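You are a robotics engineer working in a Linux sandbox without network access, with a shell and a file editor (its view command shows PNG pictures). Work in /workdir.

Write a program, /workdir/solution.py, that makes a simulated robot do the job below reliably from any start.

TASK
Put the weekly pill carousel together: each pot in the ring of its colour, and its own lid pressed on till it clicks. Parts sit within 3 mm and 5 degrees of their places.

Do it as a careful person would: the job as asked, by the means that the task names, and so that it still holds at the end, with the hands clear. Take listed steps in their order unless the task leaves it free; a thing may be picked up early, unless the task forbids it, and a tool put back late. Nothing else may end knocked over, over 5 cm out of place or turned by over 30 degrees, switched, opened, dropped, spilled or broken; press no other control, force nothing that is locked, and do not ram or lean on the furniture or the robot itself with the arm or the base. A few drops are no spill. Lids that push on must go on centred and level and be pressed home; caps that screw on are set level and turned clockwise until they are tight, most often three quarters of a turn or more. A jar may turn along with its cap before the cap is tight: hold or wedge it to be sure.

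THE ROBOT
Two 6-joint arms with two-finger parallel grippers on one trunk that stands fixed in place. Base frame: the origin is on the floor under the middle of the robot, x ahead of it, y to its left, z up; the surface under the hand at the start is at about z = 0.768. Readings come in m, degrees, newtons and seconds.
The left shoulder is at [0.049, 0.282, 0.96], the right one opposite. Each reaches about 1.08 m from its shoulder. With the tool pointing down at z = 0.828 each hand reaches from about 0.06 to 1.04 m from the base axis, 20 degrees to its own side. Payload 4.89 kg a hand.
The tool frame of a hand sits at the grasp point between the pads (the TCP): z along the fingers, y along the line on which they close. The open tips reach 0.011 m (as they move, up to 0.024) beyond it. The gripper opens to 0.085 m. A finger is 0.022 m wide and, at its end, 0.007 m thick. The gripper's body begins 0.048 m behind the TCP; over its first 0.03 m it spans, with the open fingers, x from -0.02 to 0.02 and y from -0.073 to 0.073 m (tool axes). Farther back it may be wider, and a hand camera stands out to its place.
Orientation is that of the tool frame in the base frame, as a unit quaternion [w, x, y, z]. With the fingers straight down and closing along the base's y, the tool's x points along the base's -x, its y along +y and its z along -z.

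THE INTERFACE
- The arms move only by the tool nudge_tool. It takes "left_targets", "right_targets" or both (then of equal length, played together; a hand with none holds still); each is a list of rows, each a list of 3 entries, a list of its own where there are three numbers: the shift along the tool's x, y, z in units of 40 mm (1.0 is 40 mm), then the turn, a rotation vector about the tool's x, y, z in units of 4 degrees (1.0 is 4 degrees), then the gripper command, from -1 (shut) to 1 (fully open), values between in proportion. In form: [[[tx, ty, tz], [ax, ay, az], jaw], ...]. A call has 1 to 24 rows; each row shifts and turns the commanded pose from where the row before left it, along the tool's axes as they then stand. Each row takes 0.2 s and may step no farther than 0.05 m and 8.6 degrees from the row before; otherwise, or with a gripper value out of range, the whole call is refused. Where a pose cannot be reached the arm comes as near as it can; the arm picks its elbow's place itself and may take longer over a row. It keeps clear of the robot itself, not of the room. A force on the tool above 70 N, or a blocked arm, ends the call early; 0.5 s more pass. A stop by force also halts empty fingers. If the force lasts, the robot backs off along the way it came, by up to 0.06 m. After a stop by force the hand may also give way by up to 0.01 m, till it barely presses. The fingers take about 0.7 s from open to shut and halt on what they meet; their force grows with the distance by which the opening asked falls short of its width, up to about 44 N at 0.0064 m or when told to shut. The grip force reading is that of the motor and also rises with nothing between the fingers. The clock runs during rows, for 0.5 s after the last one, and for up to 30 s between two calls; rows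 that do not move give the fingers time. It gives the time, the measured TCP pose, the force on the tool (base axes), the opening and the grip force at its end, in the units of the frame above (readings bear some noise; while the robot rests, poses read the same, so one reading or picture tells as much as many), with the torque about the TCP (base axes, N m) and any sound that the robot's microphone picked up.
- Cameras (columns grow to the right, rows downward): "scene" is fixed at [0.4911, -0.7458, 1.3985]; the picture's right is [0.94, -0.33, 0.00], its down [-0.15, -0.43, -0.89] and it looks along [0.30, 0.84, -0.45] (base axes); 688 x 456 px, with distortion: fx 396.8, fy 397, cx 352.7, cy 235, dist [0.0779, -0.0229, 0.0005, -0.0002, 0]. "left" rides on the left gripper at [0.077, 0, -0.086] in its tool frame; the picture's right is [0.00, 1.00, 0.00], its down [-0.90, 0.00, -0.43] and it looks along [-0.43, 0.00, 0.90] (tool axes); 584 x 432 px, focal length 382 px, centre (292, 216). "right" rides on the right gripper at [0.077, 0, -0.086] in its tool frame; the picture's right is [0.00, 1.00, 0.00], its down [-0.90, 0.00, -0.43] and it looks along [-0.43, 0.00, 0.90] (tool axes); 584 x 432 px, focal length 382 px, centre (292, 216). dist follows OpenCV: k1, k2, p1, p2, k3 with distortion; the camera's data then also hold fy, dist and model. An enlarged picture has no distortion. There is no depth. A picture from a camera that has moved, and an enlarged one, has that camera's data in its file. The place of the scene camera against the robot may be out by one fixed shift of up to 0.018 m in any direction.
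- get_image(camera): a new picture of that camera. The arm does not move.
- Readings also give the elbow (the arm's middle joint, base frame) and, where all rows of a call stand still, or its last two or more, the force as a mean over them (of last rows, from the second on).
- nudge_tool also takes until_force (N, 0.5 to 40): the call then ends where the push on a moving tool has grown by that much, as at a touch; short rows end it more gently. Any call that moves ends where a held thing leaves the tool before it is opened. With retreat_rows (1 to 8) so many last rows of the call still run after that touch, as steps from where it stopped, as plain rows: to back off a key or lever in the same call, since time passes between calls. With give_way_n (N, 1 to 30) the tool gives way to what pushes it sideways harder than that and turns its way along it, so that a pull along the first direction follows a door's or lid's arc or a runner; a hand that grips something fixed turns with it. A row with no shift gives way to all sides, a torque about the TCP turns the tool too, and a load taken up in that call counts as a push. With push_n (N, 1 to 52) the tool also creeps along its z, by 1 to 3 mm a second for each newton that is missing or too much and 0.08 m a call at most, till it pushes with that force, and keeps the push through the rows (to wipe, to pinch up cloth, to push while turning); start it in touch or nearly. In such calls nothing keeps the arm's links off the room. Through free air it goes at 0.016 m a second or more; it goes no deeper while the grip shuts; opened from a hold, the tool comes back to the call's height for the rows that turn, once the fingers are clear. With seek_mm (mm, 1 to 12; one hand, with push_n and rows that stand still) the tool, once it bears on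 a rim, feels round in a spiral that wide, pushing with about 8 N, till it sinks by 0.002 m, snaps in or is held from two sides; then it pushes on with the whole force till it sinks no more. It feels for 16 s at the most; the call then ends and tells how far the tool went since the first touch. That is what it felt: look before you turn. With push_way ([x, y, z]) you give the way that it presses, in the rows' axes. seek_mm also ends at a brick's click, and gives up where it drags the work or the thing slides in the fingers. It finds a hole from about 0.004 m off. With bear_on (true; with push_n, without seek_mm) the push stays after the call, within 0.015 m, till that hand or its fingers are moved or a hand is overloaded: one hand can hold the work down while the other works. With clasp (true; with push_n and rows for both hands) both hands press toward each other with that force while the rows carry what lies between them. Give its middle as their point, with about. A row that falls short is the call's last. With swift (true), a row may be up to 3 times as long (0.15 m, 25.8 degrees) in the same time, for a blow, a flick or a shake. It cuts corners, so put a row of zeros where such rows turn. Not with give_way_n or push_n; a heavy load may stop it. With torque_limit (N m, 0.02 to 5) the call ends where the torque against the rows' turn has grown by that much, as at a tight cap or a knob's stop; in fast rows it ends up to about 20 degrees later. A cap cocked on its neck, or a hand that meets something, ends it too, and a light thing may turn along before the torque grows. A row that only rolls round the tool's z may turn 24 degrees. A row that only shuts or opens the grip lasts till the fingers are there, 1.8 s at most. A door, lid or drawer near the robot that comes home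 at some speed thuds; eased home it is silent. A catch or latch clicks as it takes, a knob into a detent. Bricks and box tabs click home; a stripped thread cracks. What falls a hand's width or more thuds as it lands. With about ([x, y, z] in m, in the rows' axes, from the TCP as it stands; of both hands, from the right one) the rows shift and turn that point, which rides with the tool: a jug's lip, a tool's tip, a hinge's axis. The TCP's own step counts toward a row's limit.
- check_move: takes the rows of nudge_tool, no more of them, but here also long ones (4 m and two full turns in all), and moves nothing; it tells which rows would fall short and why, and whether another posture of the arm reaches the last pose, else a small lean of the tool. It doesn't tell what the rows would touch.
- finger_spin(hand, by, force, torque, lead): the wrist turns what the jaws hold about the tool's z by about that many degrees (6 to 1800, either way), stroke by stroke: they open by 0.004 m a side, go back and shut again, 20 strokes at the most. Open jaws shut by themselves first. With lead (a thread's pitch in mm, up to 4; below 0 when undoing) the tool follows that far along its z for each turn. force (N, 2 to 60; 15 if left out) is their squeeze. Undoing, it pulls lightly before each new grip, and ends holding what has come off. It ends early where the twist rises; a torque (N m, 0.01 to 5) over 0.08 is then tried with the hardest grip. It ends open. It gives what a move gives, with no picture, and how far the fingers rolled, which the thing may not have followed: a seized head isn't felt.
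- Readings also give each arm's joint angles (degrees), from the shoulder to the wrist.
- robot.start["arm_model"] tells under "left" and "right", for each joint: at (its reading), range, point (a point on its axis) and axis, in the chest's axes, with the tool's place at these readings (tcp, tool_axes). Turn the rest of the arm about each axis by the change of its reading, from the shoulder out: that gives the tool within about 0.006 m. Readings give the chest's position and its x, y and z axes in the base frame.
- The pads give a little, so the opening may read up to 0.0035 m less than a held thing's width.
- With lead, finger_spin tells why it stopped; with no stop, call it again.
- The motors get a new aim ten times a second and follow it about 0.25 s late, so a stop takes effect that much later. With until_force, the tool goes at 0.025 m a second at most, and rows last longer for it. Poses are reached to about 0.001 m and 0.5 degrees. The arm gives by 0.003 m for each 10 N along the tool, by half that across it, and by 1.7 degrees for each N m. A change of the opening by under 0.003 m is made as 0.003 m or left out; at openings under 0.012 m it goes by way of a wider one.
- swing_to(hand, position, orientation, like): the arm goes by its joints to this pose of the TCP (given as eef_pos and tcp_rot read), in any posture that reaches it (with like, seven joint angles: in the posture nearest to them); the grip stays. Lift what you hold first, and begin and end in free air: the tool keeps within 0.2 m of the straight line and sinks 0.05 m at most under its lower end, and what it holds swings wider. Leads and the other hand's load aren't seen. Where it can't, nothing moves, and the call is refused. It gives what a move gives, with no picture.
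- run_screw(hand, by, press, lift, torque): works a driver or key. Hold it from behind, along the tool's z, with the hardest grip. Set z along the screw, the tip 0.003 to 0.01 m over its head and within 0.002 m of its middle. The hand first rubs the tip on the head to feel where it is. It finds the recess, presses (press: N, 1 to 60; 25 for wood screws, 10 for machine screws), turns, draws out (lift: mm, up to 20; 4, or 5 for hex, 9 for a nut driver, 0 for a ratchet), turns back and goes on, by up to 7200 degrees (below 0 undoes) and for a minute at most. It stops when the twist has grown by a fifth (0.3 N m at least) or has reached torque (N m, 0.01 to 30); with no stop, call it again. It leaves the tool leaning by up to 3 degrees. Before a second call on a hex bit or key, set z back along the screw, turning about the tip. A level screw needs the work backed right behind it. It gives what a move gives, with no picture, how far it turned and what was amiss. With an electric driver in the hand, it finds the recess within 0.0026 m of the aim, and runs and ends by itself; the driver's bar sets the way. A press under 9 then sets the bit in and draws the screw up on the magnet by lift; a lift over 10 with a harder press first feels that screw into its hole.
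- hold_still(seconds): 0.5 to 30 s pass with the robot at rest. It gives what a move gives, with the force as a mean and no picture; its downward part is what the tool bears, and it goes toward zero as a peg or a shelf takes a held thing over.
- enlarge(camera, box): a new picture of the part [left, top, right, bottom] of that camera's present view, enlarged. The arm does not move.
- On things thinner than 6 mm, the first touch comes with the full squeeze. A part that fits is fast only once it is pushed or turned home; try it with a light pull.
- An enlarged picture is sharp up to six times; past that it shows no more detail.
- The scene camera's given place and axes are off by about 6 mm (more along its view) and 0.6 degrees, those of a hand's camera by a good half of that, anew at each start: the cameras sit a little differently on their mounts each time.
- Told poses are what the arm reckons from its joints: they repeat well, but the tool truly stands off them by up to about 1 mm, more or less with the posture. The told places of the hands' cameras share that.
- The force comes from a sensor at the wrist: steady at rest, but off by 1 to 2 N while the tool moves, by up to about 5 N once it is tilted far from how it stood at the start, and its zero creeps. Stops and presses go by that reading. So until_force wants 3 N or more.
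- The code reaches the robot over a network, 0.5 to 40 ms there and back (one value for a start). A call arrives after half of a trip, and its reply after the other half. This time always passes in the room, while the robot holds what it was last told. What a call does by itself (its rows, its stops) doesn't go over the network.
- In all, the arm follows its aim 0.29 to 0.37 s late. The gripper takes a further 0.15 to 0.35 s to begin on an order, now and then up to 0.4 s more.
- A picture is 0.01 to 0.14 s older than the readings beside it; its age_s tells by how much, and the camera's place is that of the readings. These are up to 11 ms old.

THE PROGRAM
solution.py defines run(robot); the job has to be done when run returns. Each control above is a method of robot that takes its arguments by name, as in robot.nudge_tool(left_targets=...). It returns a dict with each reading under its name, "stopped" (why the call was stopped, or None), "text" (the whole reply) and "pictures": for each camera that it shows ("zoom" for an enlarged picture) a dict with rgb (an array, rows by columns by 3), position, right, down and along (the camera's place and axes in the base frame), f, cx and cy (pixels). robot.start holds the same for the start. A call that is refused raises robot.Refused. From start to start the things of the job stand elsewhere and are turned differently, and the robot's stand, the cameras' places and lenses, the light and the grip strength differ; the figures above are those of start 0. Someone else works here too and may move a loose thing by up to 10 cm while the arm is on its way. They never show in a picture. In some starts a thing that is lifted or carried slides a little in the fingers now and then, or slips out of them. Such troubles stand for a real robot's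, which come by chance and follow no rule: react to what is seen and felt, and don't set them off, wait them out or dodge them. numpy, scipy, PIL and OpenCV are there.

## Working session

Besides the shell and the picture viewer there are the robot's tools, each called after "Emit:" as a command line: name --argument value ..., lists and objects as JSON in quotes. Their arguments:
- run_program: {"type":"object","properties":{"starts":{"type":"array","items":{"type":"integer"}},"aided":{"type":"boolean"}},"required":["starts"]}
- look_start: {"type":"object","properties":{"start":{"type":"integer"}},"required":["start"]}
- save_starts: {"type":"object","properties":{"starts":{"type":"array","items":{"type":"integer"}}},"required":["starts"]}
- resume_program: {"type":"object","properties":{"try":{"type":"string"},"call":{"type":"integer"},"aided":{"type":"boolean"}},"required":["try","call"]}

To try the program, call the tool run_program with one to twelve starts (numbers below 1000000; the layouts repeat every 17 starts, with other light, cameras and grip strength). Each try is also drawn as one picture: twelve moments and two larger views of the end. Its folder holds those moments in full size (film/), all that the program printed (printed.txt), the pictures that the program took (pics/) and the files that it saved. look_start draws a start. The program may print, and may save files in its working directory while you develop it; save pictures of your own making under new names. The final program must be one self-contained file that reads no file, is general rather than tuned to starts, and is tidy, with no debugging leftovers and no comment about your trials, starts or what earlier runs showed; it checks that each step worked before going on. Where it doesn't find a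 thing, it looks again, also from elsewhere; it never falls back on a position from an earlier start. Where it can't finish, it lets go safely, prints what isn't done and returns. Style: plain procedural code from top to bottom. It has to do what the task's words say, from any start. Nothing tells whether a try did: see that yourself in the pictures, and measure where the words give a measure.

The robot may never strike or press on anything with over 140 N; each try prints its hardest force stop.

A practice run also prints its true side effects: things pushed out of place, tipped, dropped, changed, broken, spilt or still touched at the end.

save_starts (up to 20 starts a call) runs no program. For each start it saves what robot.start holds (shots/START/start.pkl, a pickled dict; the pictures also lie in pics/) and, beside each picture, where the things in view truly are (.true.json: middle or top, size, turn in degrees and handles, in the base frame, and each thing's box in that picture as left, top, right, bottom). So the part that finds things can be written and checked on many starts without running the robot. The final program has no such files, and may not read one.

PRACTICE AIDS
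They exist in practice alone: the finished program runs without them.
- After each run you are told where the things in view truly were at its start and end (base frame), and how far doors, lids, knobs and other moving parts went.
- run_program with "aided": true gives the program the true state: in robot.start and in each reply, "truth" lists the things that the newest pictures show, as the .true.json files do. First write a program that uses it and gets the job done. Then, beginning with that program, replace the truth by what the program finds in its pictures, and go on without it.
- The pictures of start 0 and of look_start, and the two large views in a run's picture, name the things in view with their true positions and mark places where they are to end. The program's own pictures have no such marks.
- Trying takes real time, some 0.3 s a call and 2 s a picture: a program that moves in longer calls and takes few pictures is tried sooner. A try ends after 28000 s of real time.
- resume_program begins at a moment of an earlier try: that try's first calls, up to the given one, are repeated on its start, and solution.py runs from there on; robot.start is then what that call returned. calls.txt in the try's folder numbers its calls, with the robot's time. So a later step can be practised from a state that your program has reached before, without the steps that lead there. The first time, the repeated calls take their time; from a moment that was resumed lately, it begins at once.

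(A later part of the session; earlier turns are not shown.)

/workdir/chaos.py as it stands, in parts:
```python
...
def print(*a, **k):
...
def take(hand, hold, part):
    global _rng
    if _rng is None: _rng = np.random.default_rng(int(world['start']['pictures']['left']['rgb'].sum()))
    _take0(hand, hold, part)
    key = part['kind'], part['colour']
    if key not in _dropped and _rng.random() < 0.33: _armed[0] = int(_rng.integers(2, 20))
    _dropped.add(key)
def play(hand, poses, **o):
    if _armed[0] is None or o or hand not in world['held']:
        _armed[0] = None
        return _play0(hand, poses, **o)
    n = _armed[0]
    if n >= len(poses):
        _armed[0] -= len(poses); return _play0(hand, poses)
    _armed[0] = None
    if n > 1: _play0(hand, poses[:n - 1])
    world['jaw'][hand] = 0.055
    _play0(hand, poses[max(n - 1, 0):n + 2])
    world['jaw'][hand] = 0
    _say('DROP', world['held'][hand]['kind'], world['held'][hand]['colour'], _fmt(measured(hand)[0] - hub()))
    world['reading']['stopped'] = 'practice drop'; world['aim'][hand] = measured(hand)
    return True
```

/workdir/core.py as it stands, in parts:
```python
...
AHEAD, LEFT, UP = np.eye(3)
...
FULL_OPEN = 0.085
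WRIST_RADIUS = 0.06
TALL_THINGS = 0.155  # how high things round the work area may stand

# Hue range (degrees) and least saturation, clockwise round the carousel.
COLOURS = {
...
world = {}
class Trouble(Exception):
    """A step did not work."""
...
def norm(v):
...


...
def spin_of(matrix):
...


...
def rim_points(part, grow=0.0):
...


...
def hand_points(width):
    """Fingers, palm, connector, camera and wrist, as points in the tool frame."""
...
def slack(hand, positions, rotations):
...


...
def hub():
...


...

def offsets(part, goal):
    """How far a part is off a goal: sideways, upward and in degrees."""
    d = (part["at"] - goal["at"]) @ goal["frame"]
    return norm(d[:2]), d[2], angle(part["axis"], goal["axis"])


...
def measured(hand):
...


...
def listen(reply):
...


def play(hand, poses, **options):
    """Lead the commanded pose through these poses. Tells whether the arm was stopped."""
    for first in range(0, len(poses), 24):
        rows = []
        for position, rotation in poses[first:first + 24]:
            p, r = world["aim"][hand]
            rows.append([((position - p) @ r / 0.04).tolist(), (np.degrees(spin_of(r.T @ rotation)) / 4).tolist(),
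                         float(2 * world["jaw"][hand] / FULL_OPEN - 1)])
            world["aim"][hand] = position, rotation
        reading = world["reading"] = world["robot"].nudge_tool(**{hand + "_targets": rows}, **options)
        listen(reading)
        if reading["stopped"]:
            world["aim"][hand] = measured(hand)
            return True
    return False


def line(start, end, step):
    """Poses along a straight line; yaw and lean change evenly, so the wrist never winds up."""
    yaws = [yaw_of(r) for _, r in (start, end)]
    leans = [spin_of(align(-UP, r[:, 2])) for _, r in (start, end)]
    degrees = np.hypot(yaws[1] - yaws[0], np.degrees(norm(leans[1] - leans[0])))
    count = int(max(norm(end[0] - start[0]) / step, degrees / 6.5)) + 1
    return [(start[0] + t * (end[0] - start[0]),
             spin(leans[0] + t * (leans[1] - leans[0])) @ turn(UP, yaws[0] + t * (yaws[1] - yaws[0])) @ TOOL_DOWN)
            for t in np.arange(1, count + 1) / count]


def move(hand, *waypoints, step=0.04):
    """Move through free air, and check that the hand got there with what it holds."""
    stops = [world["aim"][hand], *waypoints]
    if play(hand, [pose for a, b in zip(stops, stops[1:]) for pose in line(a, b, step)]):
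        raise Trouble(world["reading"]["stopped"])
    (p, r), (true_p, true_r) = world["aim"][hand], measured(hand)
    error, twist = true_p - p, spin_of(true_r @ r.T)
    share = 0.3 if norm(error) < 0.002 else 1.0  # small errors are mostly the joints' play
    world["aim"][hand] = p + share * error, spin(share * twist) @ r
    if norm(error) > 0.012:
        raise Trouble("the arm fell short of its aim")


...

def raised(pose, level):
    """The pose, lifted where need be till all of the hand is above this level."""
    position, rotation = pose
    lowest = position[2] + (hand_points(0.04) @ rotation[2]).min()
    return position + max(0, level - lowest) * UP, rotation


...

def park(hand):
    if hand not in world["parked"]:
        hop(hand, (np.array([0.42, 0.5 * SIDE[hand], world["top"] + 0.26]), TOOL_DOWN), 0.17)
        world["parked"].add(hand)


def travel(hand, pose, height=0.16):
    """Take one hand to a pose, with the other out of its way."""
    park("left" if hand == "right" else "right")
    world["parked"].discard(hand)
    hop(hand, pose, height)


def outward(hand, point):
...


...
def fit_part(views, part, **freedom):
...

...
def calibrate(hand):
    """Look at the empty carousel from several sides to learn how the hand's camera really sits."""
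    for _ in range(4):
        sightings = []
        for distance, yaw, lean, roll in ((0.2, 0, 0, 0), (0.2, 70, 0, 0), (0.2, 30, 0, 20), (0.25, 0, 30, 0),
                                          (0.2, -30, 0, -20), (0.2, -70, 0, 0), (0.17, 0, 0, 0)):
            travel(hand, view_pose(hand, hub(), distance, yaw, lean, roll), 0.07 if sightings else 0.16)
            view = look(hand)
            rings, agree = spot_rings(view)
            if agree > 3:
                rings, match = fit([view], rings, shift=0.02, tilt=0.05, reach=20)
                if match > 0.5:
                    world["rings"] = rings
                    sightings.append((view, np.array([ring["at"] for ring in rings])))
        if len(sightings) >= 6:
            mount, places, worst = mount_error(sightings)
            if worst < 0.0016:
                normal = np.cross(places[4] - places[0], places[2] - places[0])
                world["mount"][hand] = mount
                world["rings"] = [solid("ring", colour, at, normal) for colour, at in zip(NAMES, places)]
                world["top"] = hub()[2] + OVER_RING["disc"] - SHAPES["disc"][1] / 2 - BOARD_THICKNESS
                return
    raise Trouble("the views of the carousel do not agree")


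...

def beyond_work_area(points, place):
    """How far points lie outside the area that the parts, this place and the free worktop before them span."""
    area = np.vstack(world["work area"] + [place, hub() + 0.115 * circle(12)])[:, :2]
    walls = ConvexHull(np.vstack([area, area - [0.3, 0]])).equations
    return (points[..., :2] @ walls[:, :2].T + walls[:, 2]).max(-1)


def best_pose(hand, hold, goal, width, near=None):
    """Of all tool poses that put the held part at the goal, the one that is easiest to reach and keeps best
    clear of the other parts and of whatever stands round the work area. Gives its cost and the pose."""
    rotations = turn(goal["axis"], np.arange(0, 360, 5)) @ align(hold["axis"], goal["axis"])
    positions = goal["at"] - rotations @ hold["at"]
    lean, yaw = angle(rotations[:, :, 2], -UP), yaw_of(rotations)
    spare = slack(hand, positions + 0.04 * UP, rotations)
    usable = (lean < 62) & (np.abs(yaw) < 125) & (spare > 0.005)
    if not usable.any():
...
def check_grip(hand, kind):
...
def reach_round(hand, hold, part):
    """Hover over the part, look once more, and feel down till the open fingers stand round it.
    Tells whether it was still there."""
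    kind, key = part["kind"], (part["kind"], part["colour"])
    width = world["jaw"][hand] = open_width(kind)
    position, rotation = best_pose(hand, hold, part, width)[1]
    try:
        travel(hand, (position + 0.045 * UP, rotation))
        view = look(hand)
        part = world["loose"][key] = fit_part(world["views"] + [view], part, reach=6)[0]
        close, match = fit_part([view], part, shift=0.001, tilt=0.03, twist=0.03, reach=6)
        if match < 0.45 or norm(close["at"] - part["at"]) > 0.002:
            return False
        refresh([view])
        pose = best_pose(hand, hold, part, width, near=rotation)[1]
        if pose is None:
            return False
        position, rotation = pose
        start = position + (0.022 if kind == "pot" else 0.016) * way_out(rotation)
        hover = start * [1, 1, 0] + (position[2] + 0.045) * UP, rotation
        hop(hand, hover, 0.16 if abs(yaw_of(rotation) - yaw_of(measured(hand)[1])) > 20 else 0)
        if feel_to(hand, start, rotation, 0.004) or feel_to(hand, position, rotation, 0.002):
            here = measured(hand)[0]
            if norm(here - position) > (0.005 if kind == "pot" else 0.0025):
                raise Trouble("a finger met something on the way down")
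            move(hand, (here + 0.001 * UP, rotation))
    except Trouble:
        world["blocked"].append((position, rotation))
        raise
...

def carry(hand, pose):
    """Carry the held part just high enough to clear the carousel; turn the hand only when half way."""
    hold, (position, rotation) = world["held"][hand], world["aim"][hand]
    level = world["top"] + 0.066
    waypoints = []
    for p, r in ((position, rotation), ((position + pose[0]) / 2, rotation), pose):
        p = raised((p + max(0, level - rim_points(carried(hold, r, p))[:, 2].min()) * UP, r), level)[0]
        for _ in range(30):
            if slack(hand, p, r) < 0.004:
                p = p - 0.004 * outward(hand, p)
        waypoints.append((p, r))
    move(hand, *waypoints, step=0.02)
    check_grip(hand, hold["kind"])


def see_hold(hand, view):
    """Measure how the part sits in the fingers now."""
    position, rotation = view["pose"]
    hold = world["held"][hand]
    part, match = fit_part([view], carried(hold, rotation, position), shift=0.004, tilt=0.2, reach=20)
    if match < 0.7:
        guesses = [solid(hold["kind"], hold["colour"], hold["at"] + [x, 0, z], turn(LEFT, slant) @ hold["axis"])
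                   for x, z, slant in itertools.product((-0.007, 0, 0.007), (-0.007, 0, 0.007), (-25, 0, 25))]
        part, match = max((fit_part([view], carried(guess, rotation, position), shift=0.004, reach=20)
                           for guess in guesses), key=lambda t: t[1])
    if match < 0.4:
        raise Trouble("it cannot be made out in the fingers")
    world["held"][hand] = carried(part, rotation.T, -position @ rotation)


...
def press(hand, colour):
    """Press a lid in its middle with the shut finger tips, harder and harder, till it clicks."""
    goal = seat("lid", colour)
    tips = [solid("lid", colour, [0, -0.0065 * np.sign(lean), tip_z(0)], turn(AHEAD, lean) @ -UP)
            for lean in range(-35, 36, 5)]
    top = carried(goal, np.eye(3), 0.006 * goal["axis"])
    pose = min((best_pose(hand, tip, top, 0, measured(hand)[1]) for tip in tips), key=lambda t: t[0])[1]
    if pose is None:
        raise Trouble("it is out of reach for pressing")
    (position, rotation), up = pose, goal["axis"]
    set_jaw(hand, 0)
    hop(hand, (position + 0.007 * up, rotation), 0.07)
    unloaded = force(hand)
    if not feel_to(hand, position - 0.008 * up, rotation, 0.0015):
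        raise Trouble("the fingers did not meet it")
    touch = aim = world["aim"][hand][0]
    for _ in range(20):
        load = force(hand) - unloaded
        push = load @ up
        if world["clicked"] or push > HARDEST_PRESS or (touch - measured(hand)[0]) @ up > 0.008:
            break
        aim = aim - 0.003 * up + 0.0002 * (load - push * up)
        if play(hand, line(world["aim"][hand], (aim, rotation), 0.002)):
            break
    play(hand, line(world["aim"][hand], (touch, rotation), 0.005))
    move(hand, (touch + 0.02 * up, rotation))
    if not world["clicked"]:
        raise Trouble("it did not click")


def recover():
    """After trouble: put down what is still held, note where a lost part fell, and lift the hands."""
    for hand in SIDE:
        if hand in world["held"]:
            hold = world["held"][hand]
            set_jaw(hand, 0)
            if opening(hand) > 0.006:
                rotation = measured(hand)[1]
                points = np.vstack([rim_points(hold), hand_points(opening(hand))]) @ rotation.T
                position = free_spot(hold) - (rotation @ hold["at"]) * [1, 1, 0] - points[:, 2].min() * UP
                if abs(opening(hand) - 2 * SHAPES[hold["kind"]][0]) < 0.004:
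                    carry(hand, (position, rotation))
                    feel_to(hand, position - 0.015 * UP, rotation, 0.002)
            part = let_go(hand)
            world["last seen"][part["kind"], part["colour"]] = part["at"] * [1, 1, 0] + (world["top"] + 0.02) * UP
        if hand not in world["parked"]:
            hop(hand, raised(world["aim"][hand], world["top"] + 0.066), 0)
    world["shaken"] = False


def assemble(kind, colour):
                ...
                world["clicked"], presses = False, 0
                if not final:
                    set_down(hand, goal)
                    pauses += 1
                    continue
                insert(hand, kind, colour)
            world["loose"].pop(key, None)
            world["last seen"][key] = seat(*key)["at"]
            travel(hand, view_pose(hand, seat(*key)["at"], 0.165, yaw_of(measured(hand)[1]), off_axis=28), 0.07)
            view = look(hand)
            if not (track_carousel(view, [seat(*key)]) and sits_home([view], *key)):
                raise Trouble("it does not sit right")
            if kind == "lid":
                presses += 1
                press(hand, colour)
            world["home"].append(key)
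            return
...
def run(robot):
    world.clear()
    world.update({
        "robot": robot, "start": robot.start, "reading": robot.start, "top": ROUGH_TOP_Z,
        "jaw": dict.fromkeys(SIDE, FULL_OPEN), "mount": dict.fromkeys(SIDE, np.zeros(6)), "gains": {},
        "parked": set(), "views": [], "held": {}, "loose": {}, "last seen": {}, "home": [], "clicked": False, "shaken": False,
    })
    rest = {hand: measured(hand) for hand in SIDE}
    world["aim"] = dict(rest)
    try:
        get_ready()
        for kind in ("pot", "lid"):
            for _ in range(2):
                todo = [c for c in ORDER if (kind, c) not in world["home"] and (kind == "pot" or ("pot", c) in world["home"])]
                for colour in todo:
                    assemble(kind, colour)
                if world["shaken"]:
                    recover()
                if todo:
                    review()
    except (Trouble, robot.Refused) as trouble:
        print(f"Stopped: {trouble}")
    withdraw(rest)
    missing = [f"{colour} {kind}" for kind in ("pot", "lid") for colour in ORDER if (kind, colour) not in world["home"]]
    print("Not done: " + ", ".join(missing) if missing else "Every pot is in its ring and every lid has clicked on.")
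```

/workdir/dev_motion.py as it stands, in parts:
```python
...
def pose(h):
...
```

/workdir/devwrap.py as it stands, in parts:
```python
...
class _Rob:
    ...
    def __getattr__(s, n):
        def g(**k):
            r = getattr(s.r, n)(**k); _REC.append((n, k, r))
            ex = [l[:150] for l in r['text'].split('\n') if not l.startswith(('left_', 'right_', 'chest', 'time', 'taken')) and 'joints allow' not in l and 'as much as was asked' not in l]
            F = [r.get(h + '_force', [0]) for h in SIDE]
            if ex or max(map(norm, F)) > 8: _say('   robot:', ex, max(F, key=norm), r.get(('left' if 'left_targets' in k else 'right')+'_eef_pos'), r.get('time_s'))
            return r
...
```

```bash
cd /workdir && python3 - <<'E'
s=open('core.py').read()
def between(s,a,b,new):
    i=s.index(a); j=s.index(b,i); return s[:i]+new+s[j:]
def rep(s,a,b):
    assert s.count(a)==1,(a,s.count(a)); return s.replace(a,b)
i=s.index('def beyond_work_area('); j=s.index('def best_pose('); fn=s[i:j]; s=s[:i]+s[j:]
s=rep(s,'def offsets(part, goal):',fn+'''def among_clutter(pose):
    """Whether the hand, at this pose, is low and outside the work area, where other things may stand."""
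    points = pose[0] + hand_points(0.05) @ pose[1].T
    points = points[points[:, 2] < world["top"] + TALL_THINGS]
    return bool(len(points) and world["work area"] and beyond_work_area(points, hub()).max() > 0.025)


def offsets(part, goal):''')
s=between(s,'def play(hand','def line(','''def play(hand, poses, **options):
    """Lead the commanded pose through these poses. Tells whether the arm was stopped."""
    jaw = float(2 * world["jaw"][hand] / FULL_OPEN - 1)
    for first in range(0, len(poses), 24):
        path = [world["aim"][hand]] + poses[first:first + 24]
        rows = [[((position - p) @ r / 0.04).tolist(), (np.degrees(spin_of(r.T @ rotation)) / 4).tolist(), jaw]
                for (p, r), (position, rotation) in zip(path, path[1:])]
        reading = world["reading"] = world["robot"].nudge_tool(**{hand + "_targets": rows}, **options)
        listen(reading)
        world["aim"][hand] = measured(hand) if reading["stopped"] else path[-1]
        if reading["stopped"]:
            return True
    return False


''')
s=rep(s,'''    """Move through free air, and check that the hand got there with what it holds."""
    stops = [world["aim"][hand], *waypoints]
    if play(hand, [pose for a, b in zip(stops, stops[1:]) for pose in line(a, b, step)]):
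        raise Trouble(world["reading"]["stopped"])
''','''    """Move through the air, warily among clutter, and check that the hand got there with what it holds."""
    stops = [world["aim"][hand], *waypoints]
    poses = [pose for a, b in zip(stops, stops[1:]) for pose in line(a, b, step)]
    for wary, stretch in itertools.groupby(poses, among_clutter):
        if play(hand, list(stretch), **({"until_force": 10} if wary else {})):
            raise Trouble(world["reading"]["stopped"])
''')
s=between(s,'def raised(pose','def park(','''def raised(hand, pose, height):
    """The pose, lifted where need be till the hand and what it holds are this high over the worktop,
    and drawn back to within reach."""
    position, rotation = pose
    points = hand_points(0.04)
    if hand in world["held"]:
        points = np.vstack([points, rim_points(world["held"][hand])])
    position = position + max(0, world["top"] + height - position[2] - (points @ rotation[2]).min()) * UP
    for _ in range(30):
        if slack(hand, position, rotation) < 0.004:
            position = position - 0.004 * outward(hand, position)
    return position, rotation


def hop(hand, pose, height):
    """Up, across at this height over the worktop, and down."""
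    move(hand, raised(hand, world["aim"][hand], height), raised(hand, pose, height), pose)


''')
s=between(s,'def carry(hand','def see_hold(','''def carry(hand, pose):
    """Carry the held part just high enough to clear the carousel; turn the hand only when half way."""
    position, rotation = world["aim"][hand]
    path = (position, rotation), ((position + pose[0]) / 2, rotation), pose
    move(hand, *[raised(hand, waypoint, LOW_PASS) for waypoint in path], step=0.02)
    check_grip(hand, world["held"][hand]["kind"])


''')
s=rep(s,'''            hop(hand, raised(world["aim"][hand], world["top"] + 0.066), 0)''','''            move(hand, raised(hand, world["aim"][hand], LOW_PASS))''')
s=rep(s,'TALL_THINGS = 0.155  # how high things round the work area may stand\n','TALL_THINGS = 0.155  # how high things round the work area may stand\nLOW_PASS, HIGH_PASS = 0.066, 0.16  # heights that clear the carousel, and those things\n')
s=s.replace('TOOL_DOWN), 0.17)','TOOL_DOWN), HIGH_PASS)').replace('height=0.16)','height=HIGH_PASS)').replace('0.07 if sightings else 0.16','LOW_PASS if sightings else HIGH_PASS')
s=s.replace('hop(hand, hover, 0.16 if','hop(hand, hover, HIGH_PASS if').replace('rotation), 0.07)','rotation), LOW_PASS)').replace('off_axis=28), 0.07)','off_axis=28), LOW_PASS)')
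s=rep(s,'''        part = world["loose"][key] = fit_part(world["views"] + [view], part, reach=6)[0]
        close, match = fit_part([view], part, shift=0.001, tilt=0.03, twist=0.03, reach=6)
        if match < 0.45 or norm(close["at"] - part["at"]) > 0.002:
            return False
''','''        joint = fit_part(world["views"] + [view], part, reach=6)[0]
        part, match = fit_part([view], joint, shift=0.0005, tilt=0.01, twist=0.01, reach=6)
        if match < 0.45 or norm(part["at"] - joint["at"]) > 0.003:
            return False
        world["loose"][key] = part
''')
s=rep(s,'''"parked": set(), "views": [], "held": {}, "loose": {}, "last seen": {}, "home": [], "clicked": False, "shaken": False,''','''"parked": set(), "views": [], "work area": [], "held": {}, "loose": {}, "last seen": {}, "home": [],
        "clicked": False, "shaken": False,''')
open('core.py','w').write(s)
c=open('chaos.py').read()
c=c.replace("    if n > 1: _play0(hand, poses[:n - 1])","    if n > 1 and _play0(hand, poses[:n - 1]): return True").replace("if _armed[0] is None or o or hand","if o.get('until_force') == 10: return _play0(hand, poses, **o)\n    if _armed[0] is None or o or hand").replace("integers(2, 20)","integers(5, 22)").replace("< 0.33","< 0.45")
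open('chaos.py','w').write(c)
d=open('devwrap.py').read()
d=d.replace("'chest', 'time', 'taken')","'chest', 'time', 'taken', 'stops so far', 'hardest press')")
open('devwrap.py','w').write(d)
E
grep -n "raised(\|0\.16\b" core.py | cut -c1-150; cat core.py devwrap.py chaos.py > solution.py && python3 -c "import solution" && rm -f dbg.txt; cat runs/009*/dbg.txt runs/010*/dbg.txt | grep "heard" | sed 's/.*robot: //' | python3 -c "
import sys,re,collections
F=[];C=collections.Counter()
for l in sys.stdin:
    C[l[:l.index(']')]]+=1
    if 'snap' in l: F.append(float(re.findall(r'\] \[(.*?)\]',l)[0].split(',')[2]))
print(C); import numpy as np; print(np.percentile(F,[0,10,50,90,100]))"
```

```text
23:LOW_PASS, HIGH_PASS = 0.066, 0.16  # heights that clear the carousel, and those things
292:def raised(hand, pose, height):
308:    move(hand, raised(hand, world["aim"][hand], height), raised(hand, pose, height), pose)
819:    things = [p for p in all_but(goal["kind"], goal["colour"]) if norm(p["at"] - goal["at"]) < 0.16]
842:    spots = hub() * [1, 0, 0] + box_points((-0.28, -0.16), (-0.16, 0.16), (world["top"],) * 2, (7, 17, 1))
939:    move(hand, *[raised(hand, waypoint, LOW_PASS) for waypoint in path], step=0.02)
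1096:            move(hand, raised(hand, world["aim"][hand], LOW_PASS))
Counter({"['heard: snap'": 112, "['heard: snap', 'stops so far: 1, the hardest at 106 N'": 7, "['heard: snap', 'hardest press of base, trunk or arm so far: 60 N'": 6})
[10.7  14.3  19.4  25.94 29.  ]
```

Emit:
run_program --starts '[20,22,24,25,29,34,35,50]' --aided true

```text
start 20: the program ran to its end; ended at 1326 s after 778 calls; force stops 0; side effects: none; picture: runs/011_start20/film.png
truly, at the start (base frame, m): pill carousel base middle [0.733, 0.055, 0.772], turned -89.0 degrees; red pill pot middle [0.66, 0.264, 0.78], turned -89.0 degrees; orange pill pot middle [0.801, 0.196, 0.78], turned -89.0 degrees; yellow pill pot middle [0.787, 0.35, 0.78], turned 4.0 degrees; green pill pot middle [0.542, 0.145, 0.774], turned 146.0 degrees; blue pill pot middle [0.847, 0.295, 0.778], turned -115.0 degrees; purple pill pot middle [0.731, 0.195, 0.78], turned -89.0 degrees; pink pill pot middle [0.73, 0.265, 0.78], turned -89.0 degrees; red pot lid middle [0.805, -0.154, 0.767], turned -89.0 degrees; orange pot lid middle [0.639, -0.249, 0.767], turned 35.0 degrees; yellow pot lid middle [0.735, -0.155, 0.767], turned -89.0 degrees; green pot lid middle [0.833, -0.275, 0.765], turned 96.0 degrees; blue pot lid middle [0.713, -0.216, 0.767], turned 91.0 degrees; purple pot lid middle [0.673, -0.146, 0.767], turned -16.0 degrees; pink pot lid middle [0.734, -0.085, 0.767], turned -89.0 degrees; water jug middle [0.747, 0.498, 0.823], turned 21.0 degrees
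truly, at the end (base frame, m): pill carousel base middle [0.717, 0.049, 0.772], turned -92.0 degrees; red pill pot middle [0.775, 0.047, 0.788], turned -105.0 degrees; orange pill pot middle [0.751, 0.002, 0.788], turned -76.0 degrees; yellow pill pot middle [0.701, -0.007, 0.788], turned -51.0 degrees; green pill pot middle [0.663, 0.026, 0.788], turned 145.0 degrees; blue pill pot middle [0.665, 0.076, 0.788], turned -168.0 degrees; purple pill pot middle [0.706, 0.106, 0.788], turned -94.0 degrees; pink pill pot middle [0.755, 0.093, 0.788], turned -107.0 degrees; red pot lid middle [0.775, 0.047, 0.805], turned -26.0 degrees; orange pot lid middle [0.751, 0.002, 0.805], turned 18.0 degrees; yellow pot lid middle [0.701, -0.007, 0.805], turned -87.0 degrees; green pot lid middle [0.663, 0.026, 0.805], turned 111.0 degrees; blue pot lid middle [0.736, 0.026, 0.791], turned 21.0 degrees; purple pot lid middle [0.706, 0.106, 0.805], turned -21.0 degrees; pink pot lid middle [0.755, 0.093, 0.805], turned -115.0 degrees; water jug middle [0.747, 0.498, 0.823], turned 21.0 degrees
truly, parts that move: ultraviolet sanitiser start button slides from 0 (shut) to 3 (open) mm: -0 at the start, -0 to -0 on the way, -0 at the end; tablet dispenser dose button slides from 0 (shut) to 3 (open) mm: -0 at the start, -0 to -0 on the way, -0 at the end; hearing aid dryer start button slides from 0 (shut) to 3 (open) mm: -0 at the start, -0 to -0 on the way, -0 at the end; ultraviolet sanitiser lid turns from 0 (shut) to 105 (open) degrees: -0 at the start, -0 to -0 on the way, -0 at the end; sunday lid turns from 0 (shut) to 115 (open) degrees: -0 at the start, -0 to -0 on the way, -0 at the end
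Not done: blue lid

start 22: the program ran to its end; ended at 2318 s after 1540 calls; force stops 0; side effects: week pot blue on the floor; picture: runs/011_start22/film.png
truly, at the start (base frame, m): pill carousel base middle [0.737, -0.097, 0.771], turned -87.0 degrees; red pill pot middle [0.657, 0.11, 0.779], turned -87.0 degrees; orange pill pot middle [0.795, 0.057, 0.779], turned -142.0 degrees; yellow pill pot middle [0.752, 0.218, 0.779], turned 174.0 degrees; green pill pot middle [0.61, 0.043, 0.777], turned -92.0 degrees; blue pill pot middle [0.848, 0.188, 0.776], turned 128.0 degrees; purple pill pot middle [0.73, 0.043, 0.779], turned -87.0 degrees; pink pill pot middle [0.727, 0.113, 0.779], turned -87.0 degrees; red pot lid middle [0.711, -0.437, 0.765], turned 135.0 degrees; orange pot lid middle [0.598, -0.376, 0.76], turned -102.0 degrees; yellow pot lid middle [0.591, -0.304, 0.76], turned -100.0 degrees; green pot lid middle [0.849, -0.301, 0.766], turned 168.0 degrees; blue pot lid middle [0.706, -0.363, 0.766], turned 25.0 degrees; purple pot lid middle [0.823, -0.414, 0.766], turned 19.0 degrees; pink pot lid middle [0.671, -0.248, 0.766], turned -14.0 degrees; water jug middle [0.736, 0.347, 0.823], turned 23.0 degrees
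truly, at the end (base frame, m): pill carousel base middle [0.733, -0.097, 0.771], turned -87.0 degrees; red pill pot middle [0.791, -0.094, 0.787], turned -86.0 degrees; orange pill pot middle [0.771, -0.141, 0.787], turned -130.0 degrees; yellow pill pot middle [0.723, -0.155, 0.787], turned 173.0 degrees; green pill pot middle [0.682, -0.125, 0.787], turned -96.0 degrees; purple pill pot middle [0.717, -0.041, 0.787], turned -88.0 degrees; pink pill pot middle [0.767, -0.05, 0.787], turned -72.0 degrees; red pot lid middle [0.791, -0.094, 0.804], turned 147.0 degrees; orange pot lid middle [0.771, -0.141, 0.804], turned -74.0 degrees; yellow pot lid middle [0.723, -0.155, 0.804], turned -100.0 degrees; green pot lid middle [0.682, -0.125, 0.804], turned 176.0 degrees; blue pot lid middle [0.706, -0.363, 0.766], turned 25.0 degrees; purple pot lid middle [0.717, -0.041, 0.804], turned 17.0 degrees; pink pot lid middle [0.767, -0.05, 0.804], turned -36.0 degrees; water jug middle [0.736, 0.347, 0.823], turned 23.0 degrees; carousel work board middle [0.737, -0.097, 0.758], turned -87.0 degrees
truly, parts that move: ultraviolet sanitiser lid turns from 0 (shut) to 105 (open) degrees: -0 at the start, -0 to -0 on the way, -0 at the end; ultraviolet sanitiser start button slides from 0 (shut) to 3 (open) mm: -0 at the start, -0 to -0 on the way, -0 at the end; sunday lid turns from 0 (shut) to 115 (open) degrees: -0 at the start, -0 to -0 on the way, -0 at the end; ultrasonic denture bath lid turns from 0 (shut) to 105 (open) degrees: -0 at the start, -0 to -0 on the way, -0 at the end; hearing aid dryer start button slides from 0 (shut) to 3 (open) mm: -0 at the start, -0 to -0 on the way, -0 at the end
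Not done: blue pot, blue lid

start 24: the program ran to its end; ended at 1325 s after 815 calls; force stops 0; side effects: none; picture: runs/011_start24/film.png
truly, at the start (base frame, m): pill carousel base middle [0.733, 0.126, 0.784], turned -86.0 degrees; red pill pot middle [0.647, 0.33, 0.792], turned -86.0 degrees; orange pill pot middle [0.667, 0.277, 0.792], turned 16.0 degrees; yellow pill pot middle [0.77, 0.402, 0.792], turned 9.0 degrees; green pill pot middle [0.58, 0.277, 0.786], turned -98.0 degrees; blue pill pot middle [0.832, 0.408, 0.789], turned 63.0 degrees; purple pill pot middle [0.722, 0.266, 0.792], turned -86.0 degrees; pink pill pot middle [0.716, 0.336, 0.792], turned -86.0 degrees; red pot lid middle [0.803, -0.05, 0.779], turned 180.0 degrees; orange pot lid middle [0.666, -0.18, 0.779], turned 152.0 degrees; yellow pot lid middle [0.863, -0.191, 0.777], turned 154.0 degrees; green pot lid middle [0.595, -0.092, 0.773], turned 142.0 degrees; blue pot lid middle [0.679, -0.089, 0.779], turned -86.0 degrees; purple pot lid middle [0.736, -0.162, 0.779], turned 76.0 degrees; pink pot lid middle [0.743, -0.013, 0.779], turned -86.0 degrees; water jug middle [0.718, 0.57, 0.835], turned 24.0 degrees
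truly, at the end (base frame, m): pill carousel base middle [0.727, 0.125, 0.784], turned -86.0 degrees; red pill pot middle [0.785, 0.13, 0.8], turned 113.0 degrees; orange pill pot middle [0.766, 0.082, 0.8], turned 30.0 degrees; yellow pill pot middle [0.719, 0.067, 0.8], turned -47.0 degrees; green pill pot middle [0.677, 0.096, 0.8], turned -94.0 degrees; blue pill pot middle [0.673, 0.145, 0.8], turned 127.0 degrees; purple pill pot middle [0.71, 0.18, 0.8], turned -138.0 degrees; pink pill pot middle [0.759, 0.172, 0.8], turned -64.0 degrees; red pot lid middle [0.785, 0.13, 0.816], turned -97.0 degrees; orange pot lid middle [0.766, 0.082, 0.816], turned 162.0 degrees; yellow pot lid middle [0.719, 0.067, 0.816], turned -170.0 degrees; green pot lid middle [0.677, 0.096, 0.816], turned 73.0 degrees; blue pot lid middle [0.673, 0.145, 0.816], turned -25.0 degrees; purple pot lid middle [0.71, 0.18, 0.816], turned 83.0 degrees; pink pot lid middle [0.759, 0.172, 0.816], turned -95.0 degrees; water jug middle [0.718, 0.57, 0.835], turned 24.0 degrees
truly, parts that move: ultraviolet sanitiser start button slides from 0 (shut) to 3 (open) mm: -0 at the start, -0 to -0 on the way, -0 at the end; wednesday lid turns from 0 (shut) to 115 (open) degrees: -0 at the start, -0 to -0 on the way, -0 at the end; tablet dispenser dose button slides from 0 (shut) to 3 (open) mm: -0 at the start, -0 to -0 on the way, -0 at the end; sunday lid turns from 0 (shut) to 115 (open) degrees: -0 at the start, -0 to -0 on the way, -0 at the end; ultraviolet sanitiser lid turns from 0 (shut) to 105 (open) degrees: -0 at the start, -0 to -0 on the way, -0 at the end; hearing aid dryer start button slides from 0 (shut) to 3 (open) mm: -0 at the start, -0 to -0 on the way, -0 at the end;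 top hearing drawer slides from 0 (shut) to 380 (open) mm: 0 at the start, 0 to 0 on the way, 0 at the end
Every pot is in its ring and every lid has clicked on.

start 25: the program ran to its end; ended at 1179 s after 684 calls; force stops 0; side effects: none; picture: runs/011_start25/film.png
truly, at the start (base frame, m): pill carousel base middle [0.87, -0.061, 0.785], turned -97.0 degrees; red pill pot middle [0.825, 0.156, 0.793], turned -97.0 degrees; orange pill pot middle [0.956, 0.07, 0.793], turned -97.0 degrees; yellow pill pot middle [0.943, 0.239, 0.793], turned -23.0 degrees; green pill pot middle [0.737, 0.127, 0.787], turned 2.0 degrees; blue pill pot middle [0.964, 0.14, 0.793], turned -97.0 degrees; purple pill pot middle [0.856, 0.095, 0.793], turned -69.0 degrees; pink pill pot middle [1.022, 0.172, 0.791], turned 85.0 degrees; red pot lid middle [0.925, -0.285, 0.781], turned 92.0 degrees; orange pot lid middle [0.782, -0.281, 0.781], turned 177.0 degrees; yellow pot lid middle [0.845, -0.269, 0.781], turned -97.0 degrees; green pot lid middle [0.923, -0.208, 0.781], turned -97.0 degrees; blue pot lid middle [0.88, -0.352, 0.781], turned 131.0 degrees; purple pot lid middle [0.703, -0.24, 0.775], turned -75.0 degrees; pink pot lid middle [0.796, -0.347, 0.781], turned -35.0 degrees; tablet middle [0.707, -0.469, 0.776], turned -7.0 degrees
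truly, at the end (base frame, m): pill carousel base middle [0.863, -0.061, 0.785], turned -96.0 degrees; red pill pot middle [0.921, -0.067, 0.801], turned 141.0 degrees; orange pill pot middle [0.894, -0.11, 0.801], turned -94.0 degrees; yellow pill pot middle [0.844, -0.116, 0.801], turned -94.0 degrees; green pill pot middle [0.809, -0.081, 0.801], turned -15.0 degrees; blue pill pot middle [0.814, -0.031, 0.801], turned 73.0 degrees; purple pill pot middle [0.856, -0.004, 0.801], turned -60.0 degrees; pink pill pot middle [0.903, -0.02, 0.801], turned 64.0 degrees; red pot lid middle [0.921, -0.067, 0.818], turned -64.0 degrees; orange pot lid middle [0.894, -0.11, 0.818], turned -166.0 degrees; yellow pot lid middle [0.844, -0.116, 0.818], turned -97.0 degrees; green pot lid middle [0.809, -0.081, 0.818], turned -139.0 degrees; blue pot lid middle [0.814, -0.031, 0.818], turned 119.0 degrees; purple pot lid middle [0.856, -0.004, 0.818], turned -78.0 degrees; pink pot lid middle [0.903, -0.02, 0.818], turned 3.0 degrees; tablet middle [0.707, -0.469, 0.776], turned -7.0 degrees
truly, parts that move: sunday lid turns from 0 (shut) to 115 (open) degrees: -0 at the start, -0 to -0 on the way, -0 at the end; ultraviolet sanitiser start button slides from 0 (shut) to 3 (open) mm: -0 at the start, -0 to -0 on the way, -0 at the end; ultraviolet sanitiser lid turns from 0 (shut) to 105 (open) degrees: -0 at the start, -0 to -0 on the way, -0 at the end; hearing aid dryer start button slides from 0 (shut) to 3 (open) mm: -0 at the start, -0 to -0 on the way, -0 at the end; top hearing drawer slides from 0 (shut) to 380 (open) mm: 0 at the start, 0 to 0 on the way, 0 at the end
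Every pot is in its ring and every lid has clicked on.

start 29: the program ran to its end; ended at 1576 s after 833 calls; force stops 0; side effects: none; picture: runs/011_start29/film.png
truly, at the start (base frame, m): pill carousel base middle [0.855, -0.031, 0.774], turned -84.0 degrees; red pill pot middle [0.764, 0.171, 0.782], turned -84.0 degrees; orange pill pot middle [0.91, 0.116, 0.782], turned -84.0 degrees; yellow pill pot middle [0.87, 0.312, 0.78], turned -82.0 degrees; green pill pot middle [0.747, 0.11, 0.782], turned 162.0 degrees; blue pill pot middle [0.903, 0.185, 0.782], turned -84.0 degrees; purple pill pot middle [0.84, 0.109, 0.782], turned -84.0 degrees; pink pill pot middle [0.833, 0.178, 0.782], turned -84.0 degrees; red pot lid middle [0.846, -0.321, 0.769], turned -6.0 degrees; orange pot lid middle [0.799, -0.177, 0.769], turned -84.0 degrees; yellow pot lid middle [0.913, -0.275, 0.769], turned 23.0 degrees; green pot lid middle [0.967, -0.192, 0.769], turned 122.0 degrees; blue pot lid middle [0.993, -0.388, 0.763], turned -150.0 degrees; purple pot lid middle [0.79, -0.247, 0.769], turned 141.0 degrees; pink pot lid middle [0.869, -0.17, 0.769], turned -84.0 degrees; tablet middle [0.785, -0.465, 0.764], turned 6.0 degrees
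truly, at the end (base frame, m): pill carousel base middle [0.852, -0.025, 0.774], turned -84.0 degrees; red pill pot middle [0.911, -0.019, 0.79], turned 28.0 degrees; orange pill pot middle [0.893, -0.067, 0.79], turned -149.0 degrees; yellow pill pot middle [0.845, -0.083, 0.79], turned -93.0 degrees; green pill pot middle [0.803, -0.056, 0.79], turned 162.0 degrees; blue pill pot middle [0.797, -0.006, 0.79], turned -132.0 degrees; purple pill pot middle [0.833, 0.031, 0.79], turned -84.0 degrees; pink pill pot middle [0.884, 0.024, 0.79], turned -91.0 degrees; red pot lid middle [0.911, -0.019, 0.806], turned 63.0 degrees; orange pot lid middle [0.893, -0.067, 0.806], turned -54.0 degrees; yellow pot lid middle [0.845, -0.083, 0.806], turned 21.0 degrees; green pot lid middle [0.803, -0.056, 0.806], turned 85.0 degrees; blue pot lid middle [0.797, -0.006, 0.806], turned -59.0 degrees; purple pot lid middle [0.856, -0.015, 0.777], turned 177.0 degrees; pink pot lid middle [0.884, 0.024, 0.806], turned -92.0 degrees; tablet middle [0.785, -0.465, 0.764], turned 6.0 degrees
truly, parts that move: ultraviolet sanitiser start button slides from 0 (shut) to 3 (open) mm: -0 at the start, -0 to -0 on the way, -0 at the end; ultraviolet sanitiser lid turns from 0 (shut) to 105 (open) degrees: -0 at the start, -0 to -0 on the way, -0 at the end; sunday lid turns from 0 (shut) to 115 (open) degrees: -0 at the start, -0 to -0 on the way, -0 at the end; hearing aid dryer start button slides from 0 (shut) to 3 (open) mm: -0 at the start, -0 to -0 on the way, -0 at the end; tablet dispenser dose button slides from 0 (shut) to 3 (open) mm: -0 at the start, -0 to -0 on the way, -0 at the end
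Not done: purple lid

start 34: the program ran to its end; ended at 862 s after 528 calls; force stops 0; side effects: none; picture: runs/011_start34/film.png
truly, at the start (base frame, m): pill carousel base middle [0.789, 0.059, 0.79], turned -90.0 degrees; red pill pot middle [0.719, 0.269, 0.798], turned -90.0 degrees; orange pill pot middle [0.874, 0.218, 0.798], turned 174.0 degrees; yellow pill pot middle [0.88, 0.379, 0.798], turned 105.0 degrees; green pill pot middle [0.667, 0.199, 0.796], turned -3.0 degrees; blue pill pot middle [0.908, 0.313, 0.797], turned -38.0 degrees; purple pill pot middle [0.789, 0.199, 0.798], turned -90.0 degrees; pink pill pot middle [0.789, 0.269, 0.798], turned -90.0 degrees; red pot lid middle [0.728, -0.285, 0.783], turned 100.0 degrees; orange pot lid middle [0.72, -0.081, 0.786], turned -90.0 degrees; yellow pot lid middle [0.643, -0.126, 0.78], turned 53.0 degrees; green pot lid middle [0.845, -0.122, 0.786], turned 151.0 degrees; blue pot lid middle [0.742, -0.189, 0.786], turned -135.0 degrees; purple pot lid middle [0.887, -0.241, 0.786], turned 26.0 degrees; pink pot lid middle [0.636, -0.23, 0.78], turned 42.0 degrees; tablet middle [0.678, -0.367, 0.781], turned 0.0 degrees
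truly, at the end (base frame, m): pill carousel base middle [0.787, 0.057, 0.79], turned -90.0 degrees; red pill pot middle [0.844, 0.056, 0.806], turned -92.0 degrees; orange pill pot middle [0.823, 0.011, 0.806], turned -175.0 degrees; yellow pill pot middle [0.773, 0.0, 0.806], turned 54.0 degrees; green pill pot middle [0.734, 0.031, 0.806], turned -5.0 degrees; blue pill pot middle [0.734, 0.082, 0.806], turned -2.0 degrees; purple pill pot middle [0.774, 0.114, 0.806], turned -88.0 degrees; pink pill pot middle [0.823, 0.102, 0.806], turned -100.0 degrees; red pot lid middle [0.844, 0.056, 0.823], turned -151.0 degrees; orange pot lid middle [0.823, 0.011, 0.823], turned -68.0 degrees; yellow pot lid middle [0.773, 0.0, 0.823], turned 58.0 degrees; green pot lid middle [0.734, 0.031, 0.823], turned 65.0 degrees; blue pot lid middle [0.734, 0.082, 0.823], turned -84.0 degrees; purple pot lid middle [0.774, 0.114, 0.823], turned 60.0 degrees; pink pot lid middle [0.823, 0.102, 0.823], turned 32.0 degrees; tablet middle [0.678, -0.367, 0.781], turned 0.0 degrees
truly, parts that move: sunday lid turns from 0 (shut) to 115 (open) degrees: -0 at the start, -0 to -0 on the way, -0 at the end; hearing aid dryer start button slides from 0 (shut) to 3 (open) mm: -0 at the start, -0 to -0 on the way, -0 at the end; ultraviolet sanitiser start button slides from 0 (shut) to 3 (open) mm: -0 at the start, -0 to -0 on the way, -0 at the end; ultraviolet sanitiser lid turns from 0 (shut) to 105 (open) degrees: -0 at the start, -0 to -0 on the way, -0 at the end
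Every pot is in its ring and every lid has clicked on.

start 35: the program ran to its end; ended at 1053 s after 591 calls; force stops 0; side effects: none; picture: runs/011_start35/film.png
truly, at the start (base frame, m): pill carousel base middle [0.887, 0.079, 0.787], turned -9.0 degrees; red pill pot middle [0.775, 0.281, 0.795], turned -87.0 degrees; orange pill pot middle [0.919, 0.219, 0.795], turned -87.0 degrees; yellow pill pot middle [0.867, 0.413, 0.794], turned -76.0 degrees; green pill pot middle [0.724, 0.211, 0.792], turned 9.0 degrees; blue pill pot middle [0.953, 0.291, 0.795], turned 113.0 degrees; purple pill pot middle [0.849, 0.215, 0.795], turned -87.0 degrees; pink pill pot middle [0.845, 0.285, 0.795], turned -87.0 degrees; red pot lid middle [0.982, -0.231, 0.782], turned -128.0 degrees; orange pot lid middle [0.852, -0.062, 0.782], turned -170.0 degrees; yellow pot lid middle [0.869, -0.135, 0.782], turned -87.0 degrees; green pot lid middle [0.935, -0.061, 0.782], turned -87.0 degrees; blue pot lid middle [0.719, -0.118, 0.776], turned 47.0 degrees; purple pot lid middle [0.826, -0.222, 0.782], turned -82.0 degrees; pink pot lid middle [0.942, -0.161, 0.782], turned -104.0 degrees; tablet middle [0.809, -0.353, 0.778], turned 3.0 degrees
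truly, at the end (base frame, m): pill carousel base middle [0.882, 0.08, 0.787], turned -10.0 degrees; red pill pot middle [0.891, 0.137, 0.803], turned -85.0 degrees; orange pill pot middle [0.933, 0.108, 0.803], turned -85.0 degrees; yellow pill pot middle [0.935, 0.058, 0.803], turned 148.0 degrees; green pill pot middle [0.898, 0.024, 0.803], turned -67.0 degrees; blue pill pot middle [0.848, 0.033, 0.803], turned 112.0 degrees; purple pill pot middle [0.824, 0.077, 0.803], turned -146.0 degrees; pink pill pot middle [0.844, 0.123, 0.803], turned -87.0 degrees; red pot lid middle [0.891, 0.137, 0.82], turned -93.0 degrees; orange pot lid middle [0.933, 0.108, 0.82], turned 153.0 degrees; yellow pot lid middle [0.935, 0.058, 0.82], turned -167.0 degrees; green pot lid middle [0.898, 0.024, 0.82], turned -70.0 degrees; blue pot lid middle [0.848, 0.033, 0.82], turned -14.0 degrees; purple pot lid middle [0.824, 0.077, 0.82], turned 65.0 degrees; pink pot lid middle [0.844, 0.123, 0.82], turned -87.0 degrees; tablet middle [0.769, -0.356, 0.778], turned 3.0 degrees
truly, parts that move: sunday lid turns from 0 (shut) to 115 (open) degrees: -0 at the start, -0 to -0 on the way, -0 at the end; ultraviolet sanitiser start button slides from 0 (shut) to 3 (open) mm: -0 at the start, -0 to -0 on the way, -0 at the end; ultraviolet sanitiser lid turns from 0 (shut) to 105 (open) degrees: -0 at the start, -0 to -0 on the way, -0 at the end; hearing aid dryer start button slides from 0 (shut) to 3 (open) mm: -0 at the start, -0 to -0 on the way, -0 at the end
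Every pot is in its ring and every lid has clicked on.

start 50: the program ran to its end; ended at 2342 s after 1504 calls; force stops 0; side effects: week pot blue on the floor; picture: runs/011_start50/film.png
truly, at the start (base frame, m): pill carousel base middle [0.887, -0.063, 0.786], turned -95.0 degrees; red pill pot middle [1.031, 0.213, 0.792], turned -162.0 degrees; orange pill pot middle [0.968, 0.07, 0.794], turned -95.0 degrees; yellow pill pot middle [0.945, 0.213, 0.794], turned -95.0 degrees; green pill pot middle [0.689, 0.133, 0.788], turned -47.0 degrees; blue pill pot middle [0.974, 0.14, 0.794], turned -95.0 degrees; purple pill pot middle [0.898, 0.076, 0.794], turned -95.0 degrees; pink pill pot middle [0.904, 0.146, 0.794], turned -95.0 degrees; red pot lid middle [0.961, -0.292, 0.782], turned -72.0 degrees; orange pot lid middle [0.715, -0.256, 0.776], turned -20.0 degrees; yellow pot lid middle [0.934, -0.391, 0.782], turned -9.0 degrees; green pot lid middle [0.827, -0.389, 0.782], turned -13.0 degrees; blue pot lid middle [0.87, -0.225, 0.782], turned -18.0 degrees; purple pot lid middle [0.759, -0.36, 0.782], turned 12.0 degrees; pink pot lid middle [0.944, -0.218, 0.782], turned 1.0 degrees
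truly, at the end (base frame, m): pill carousel base middle [0.88, -0.059, 0.786], turned -94.0 degrees; red pill pot middle [0.937, -0.062, 0.802], turned 166.0 degrees; orange pill pot middle [0.912, -0.107, 0.802], turned 93.0 degrees; yellow pill pot middle [0.863, -0.115, 0.802], turned 161.0 degrees; green pill pot middle [0.826, -0.08, 0.802], turned -63.0 degrees; blue pill pot middle [0.364, 0.461, 0.023], turned -170.0 degrees; purple pill pot middle [0.87, -0.002, 0.802], turned -97.0 degrees; pink pill pot middle [0.919, -0.016, 0.802], turned -115.0 degrees; red pot lid middle [0.937, -0.062, 0.819], turned 8.0 degrees; orange pot lid middle [0.912, -0.107, 0.819], turned 1.0 degrees; yellow pot lid middle [0.863, -0.115, 0.819], turned 23.0 degrees; green pot lid middle [0.826, -0.08, 0.819], turned 76.0 degrees; blue pot lid middle [0.87, -0.225, 0.782], turned -18.0 degrees; purple pot lid middle [0.87, -0.002, 0.819], turned 66.0 degrees; pink pot lid middle [0.919, -0.016, 0.819], turned -23.0 degrees
truly, parts that move: sunday lid turns from 0 (shut) to 115 (open) degrees: -0 at the start, -0 to -0 on the way, -0 at the end; ultraviolet sanitiser start button slides from 0 (shut) to 3 (open) mm: -0 at the start, -0 to -0 on the way, -0 at the end; ultraviolet sanitiser lid turns from 0 (shut) to 105 (open) degrees: -0 at the start, -0 to -0 on the way, -0 at the end; hearing aid dryer start button slides from 0 (shut) to 3 (open) mm: -0 at the start, -0 to -0 on the way, -0 at the end
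Not done: blue pot, blue lid
```

```bash
cd /workdir && ls && wc -l core.py devwrap.py chaos.py && ls runs | tail -30
```

```text
chaos.py
core.py
dev_motion.py
dev_vis.py
devwrap.py
mont.py
pics
runs
shots
solution.py
start0
tmp
 1190 core.py
   48 devwrap.py
   31 chaos.py
 1269 total
008_start13
008_start16
008_start5
008_start8
009_start0
009_start10
009_start11
009_start14
009_start15
009_start2
009_start3
009_start4
009_start7
009_start9
010_start17
010_start18
010_start19
010_start21
010_start25
010_start30
010_start32
010_start33
011_start20
011_start22
011_start24
011_start25
011_start29
011_start34
011_start35
011_start50
```

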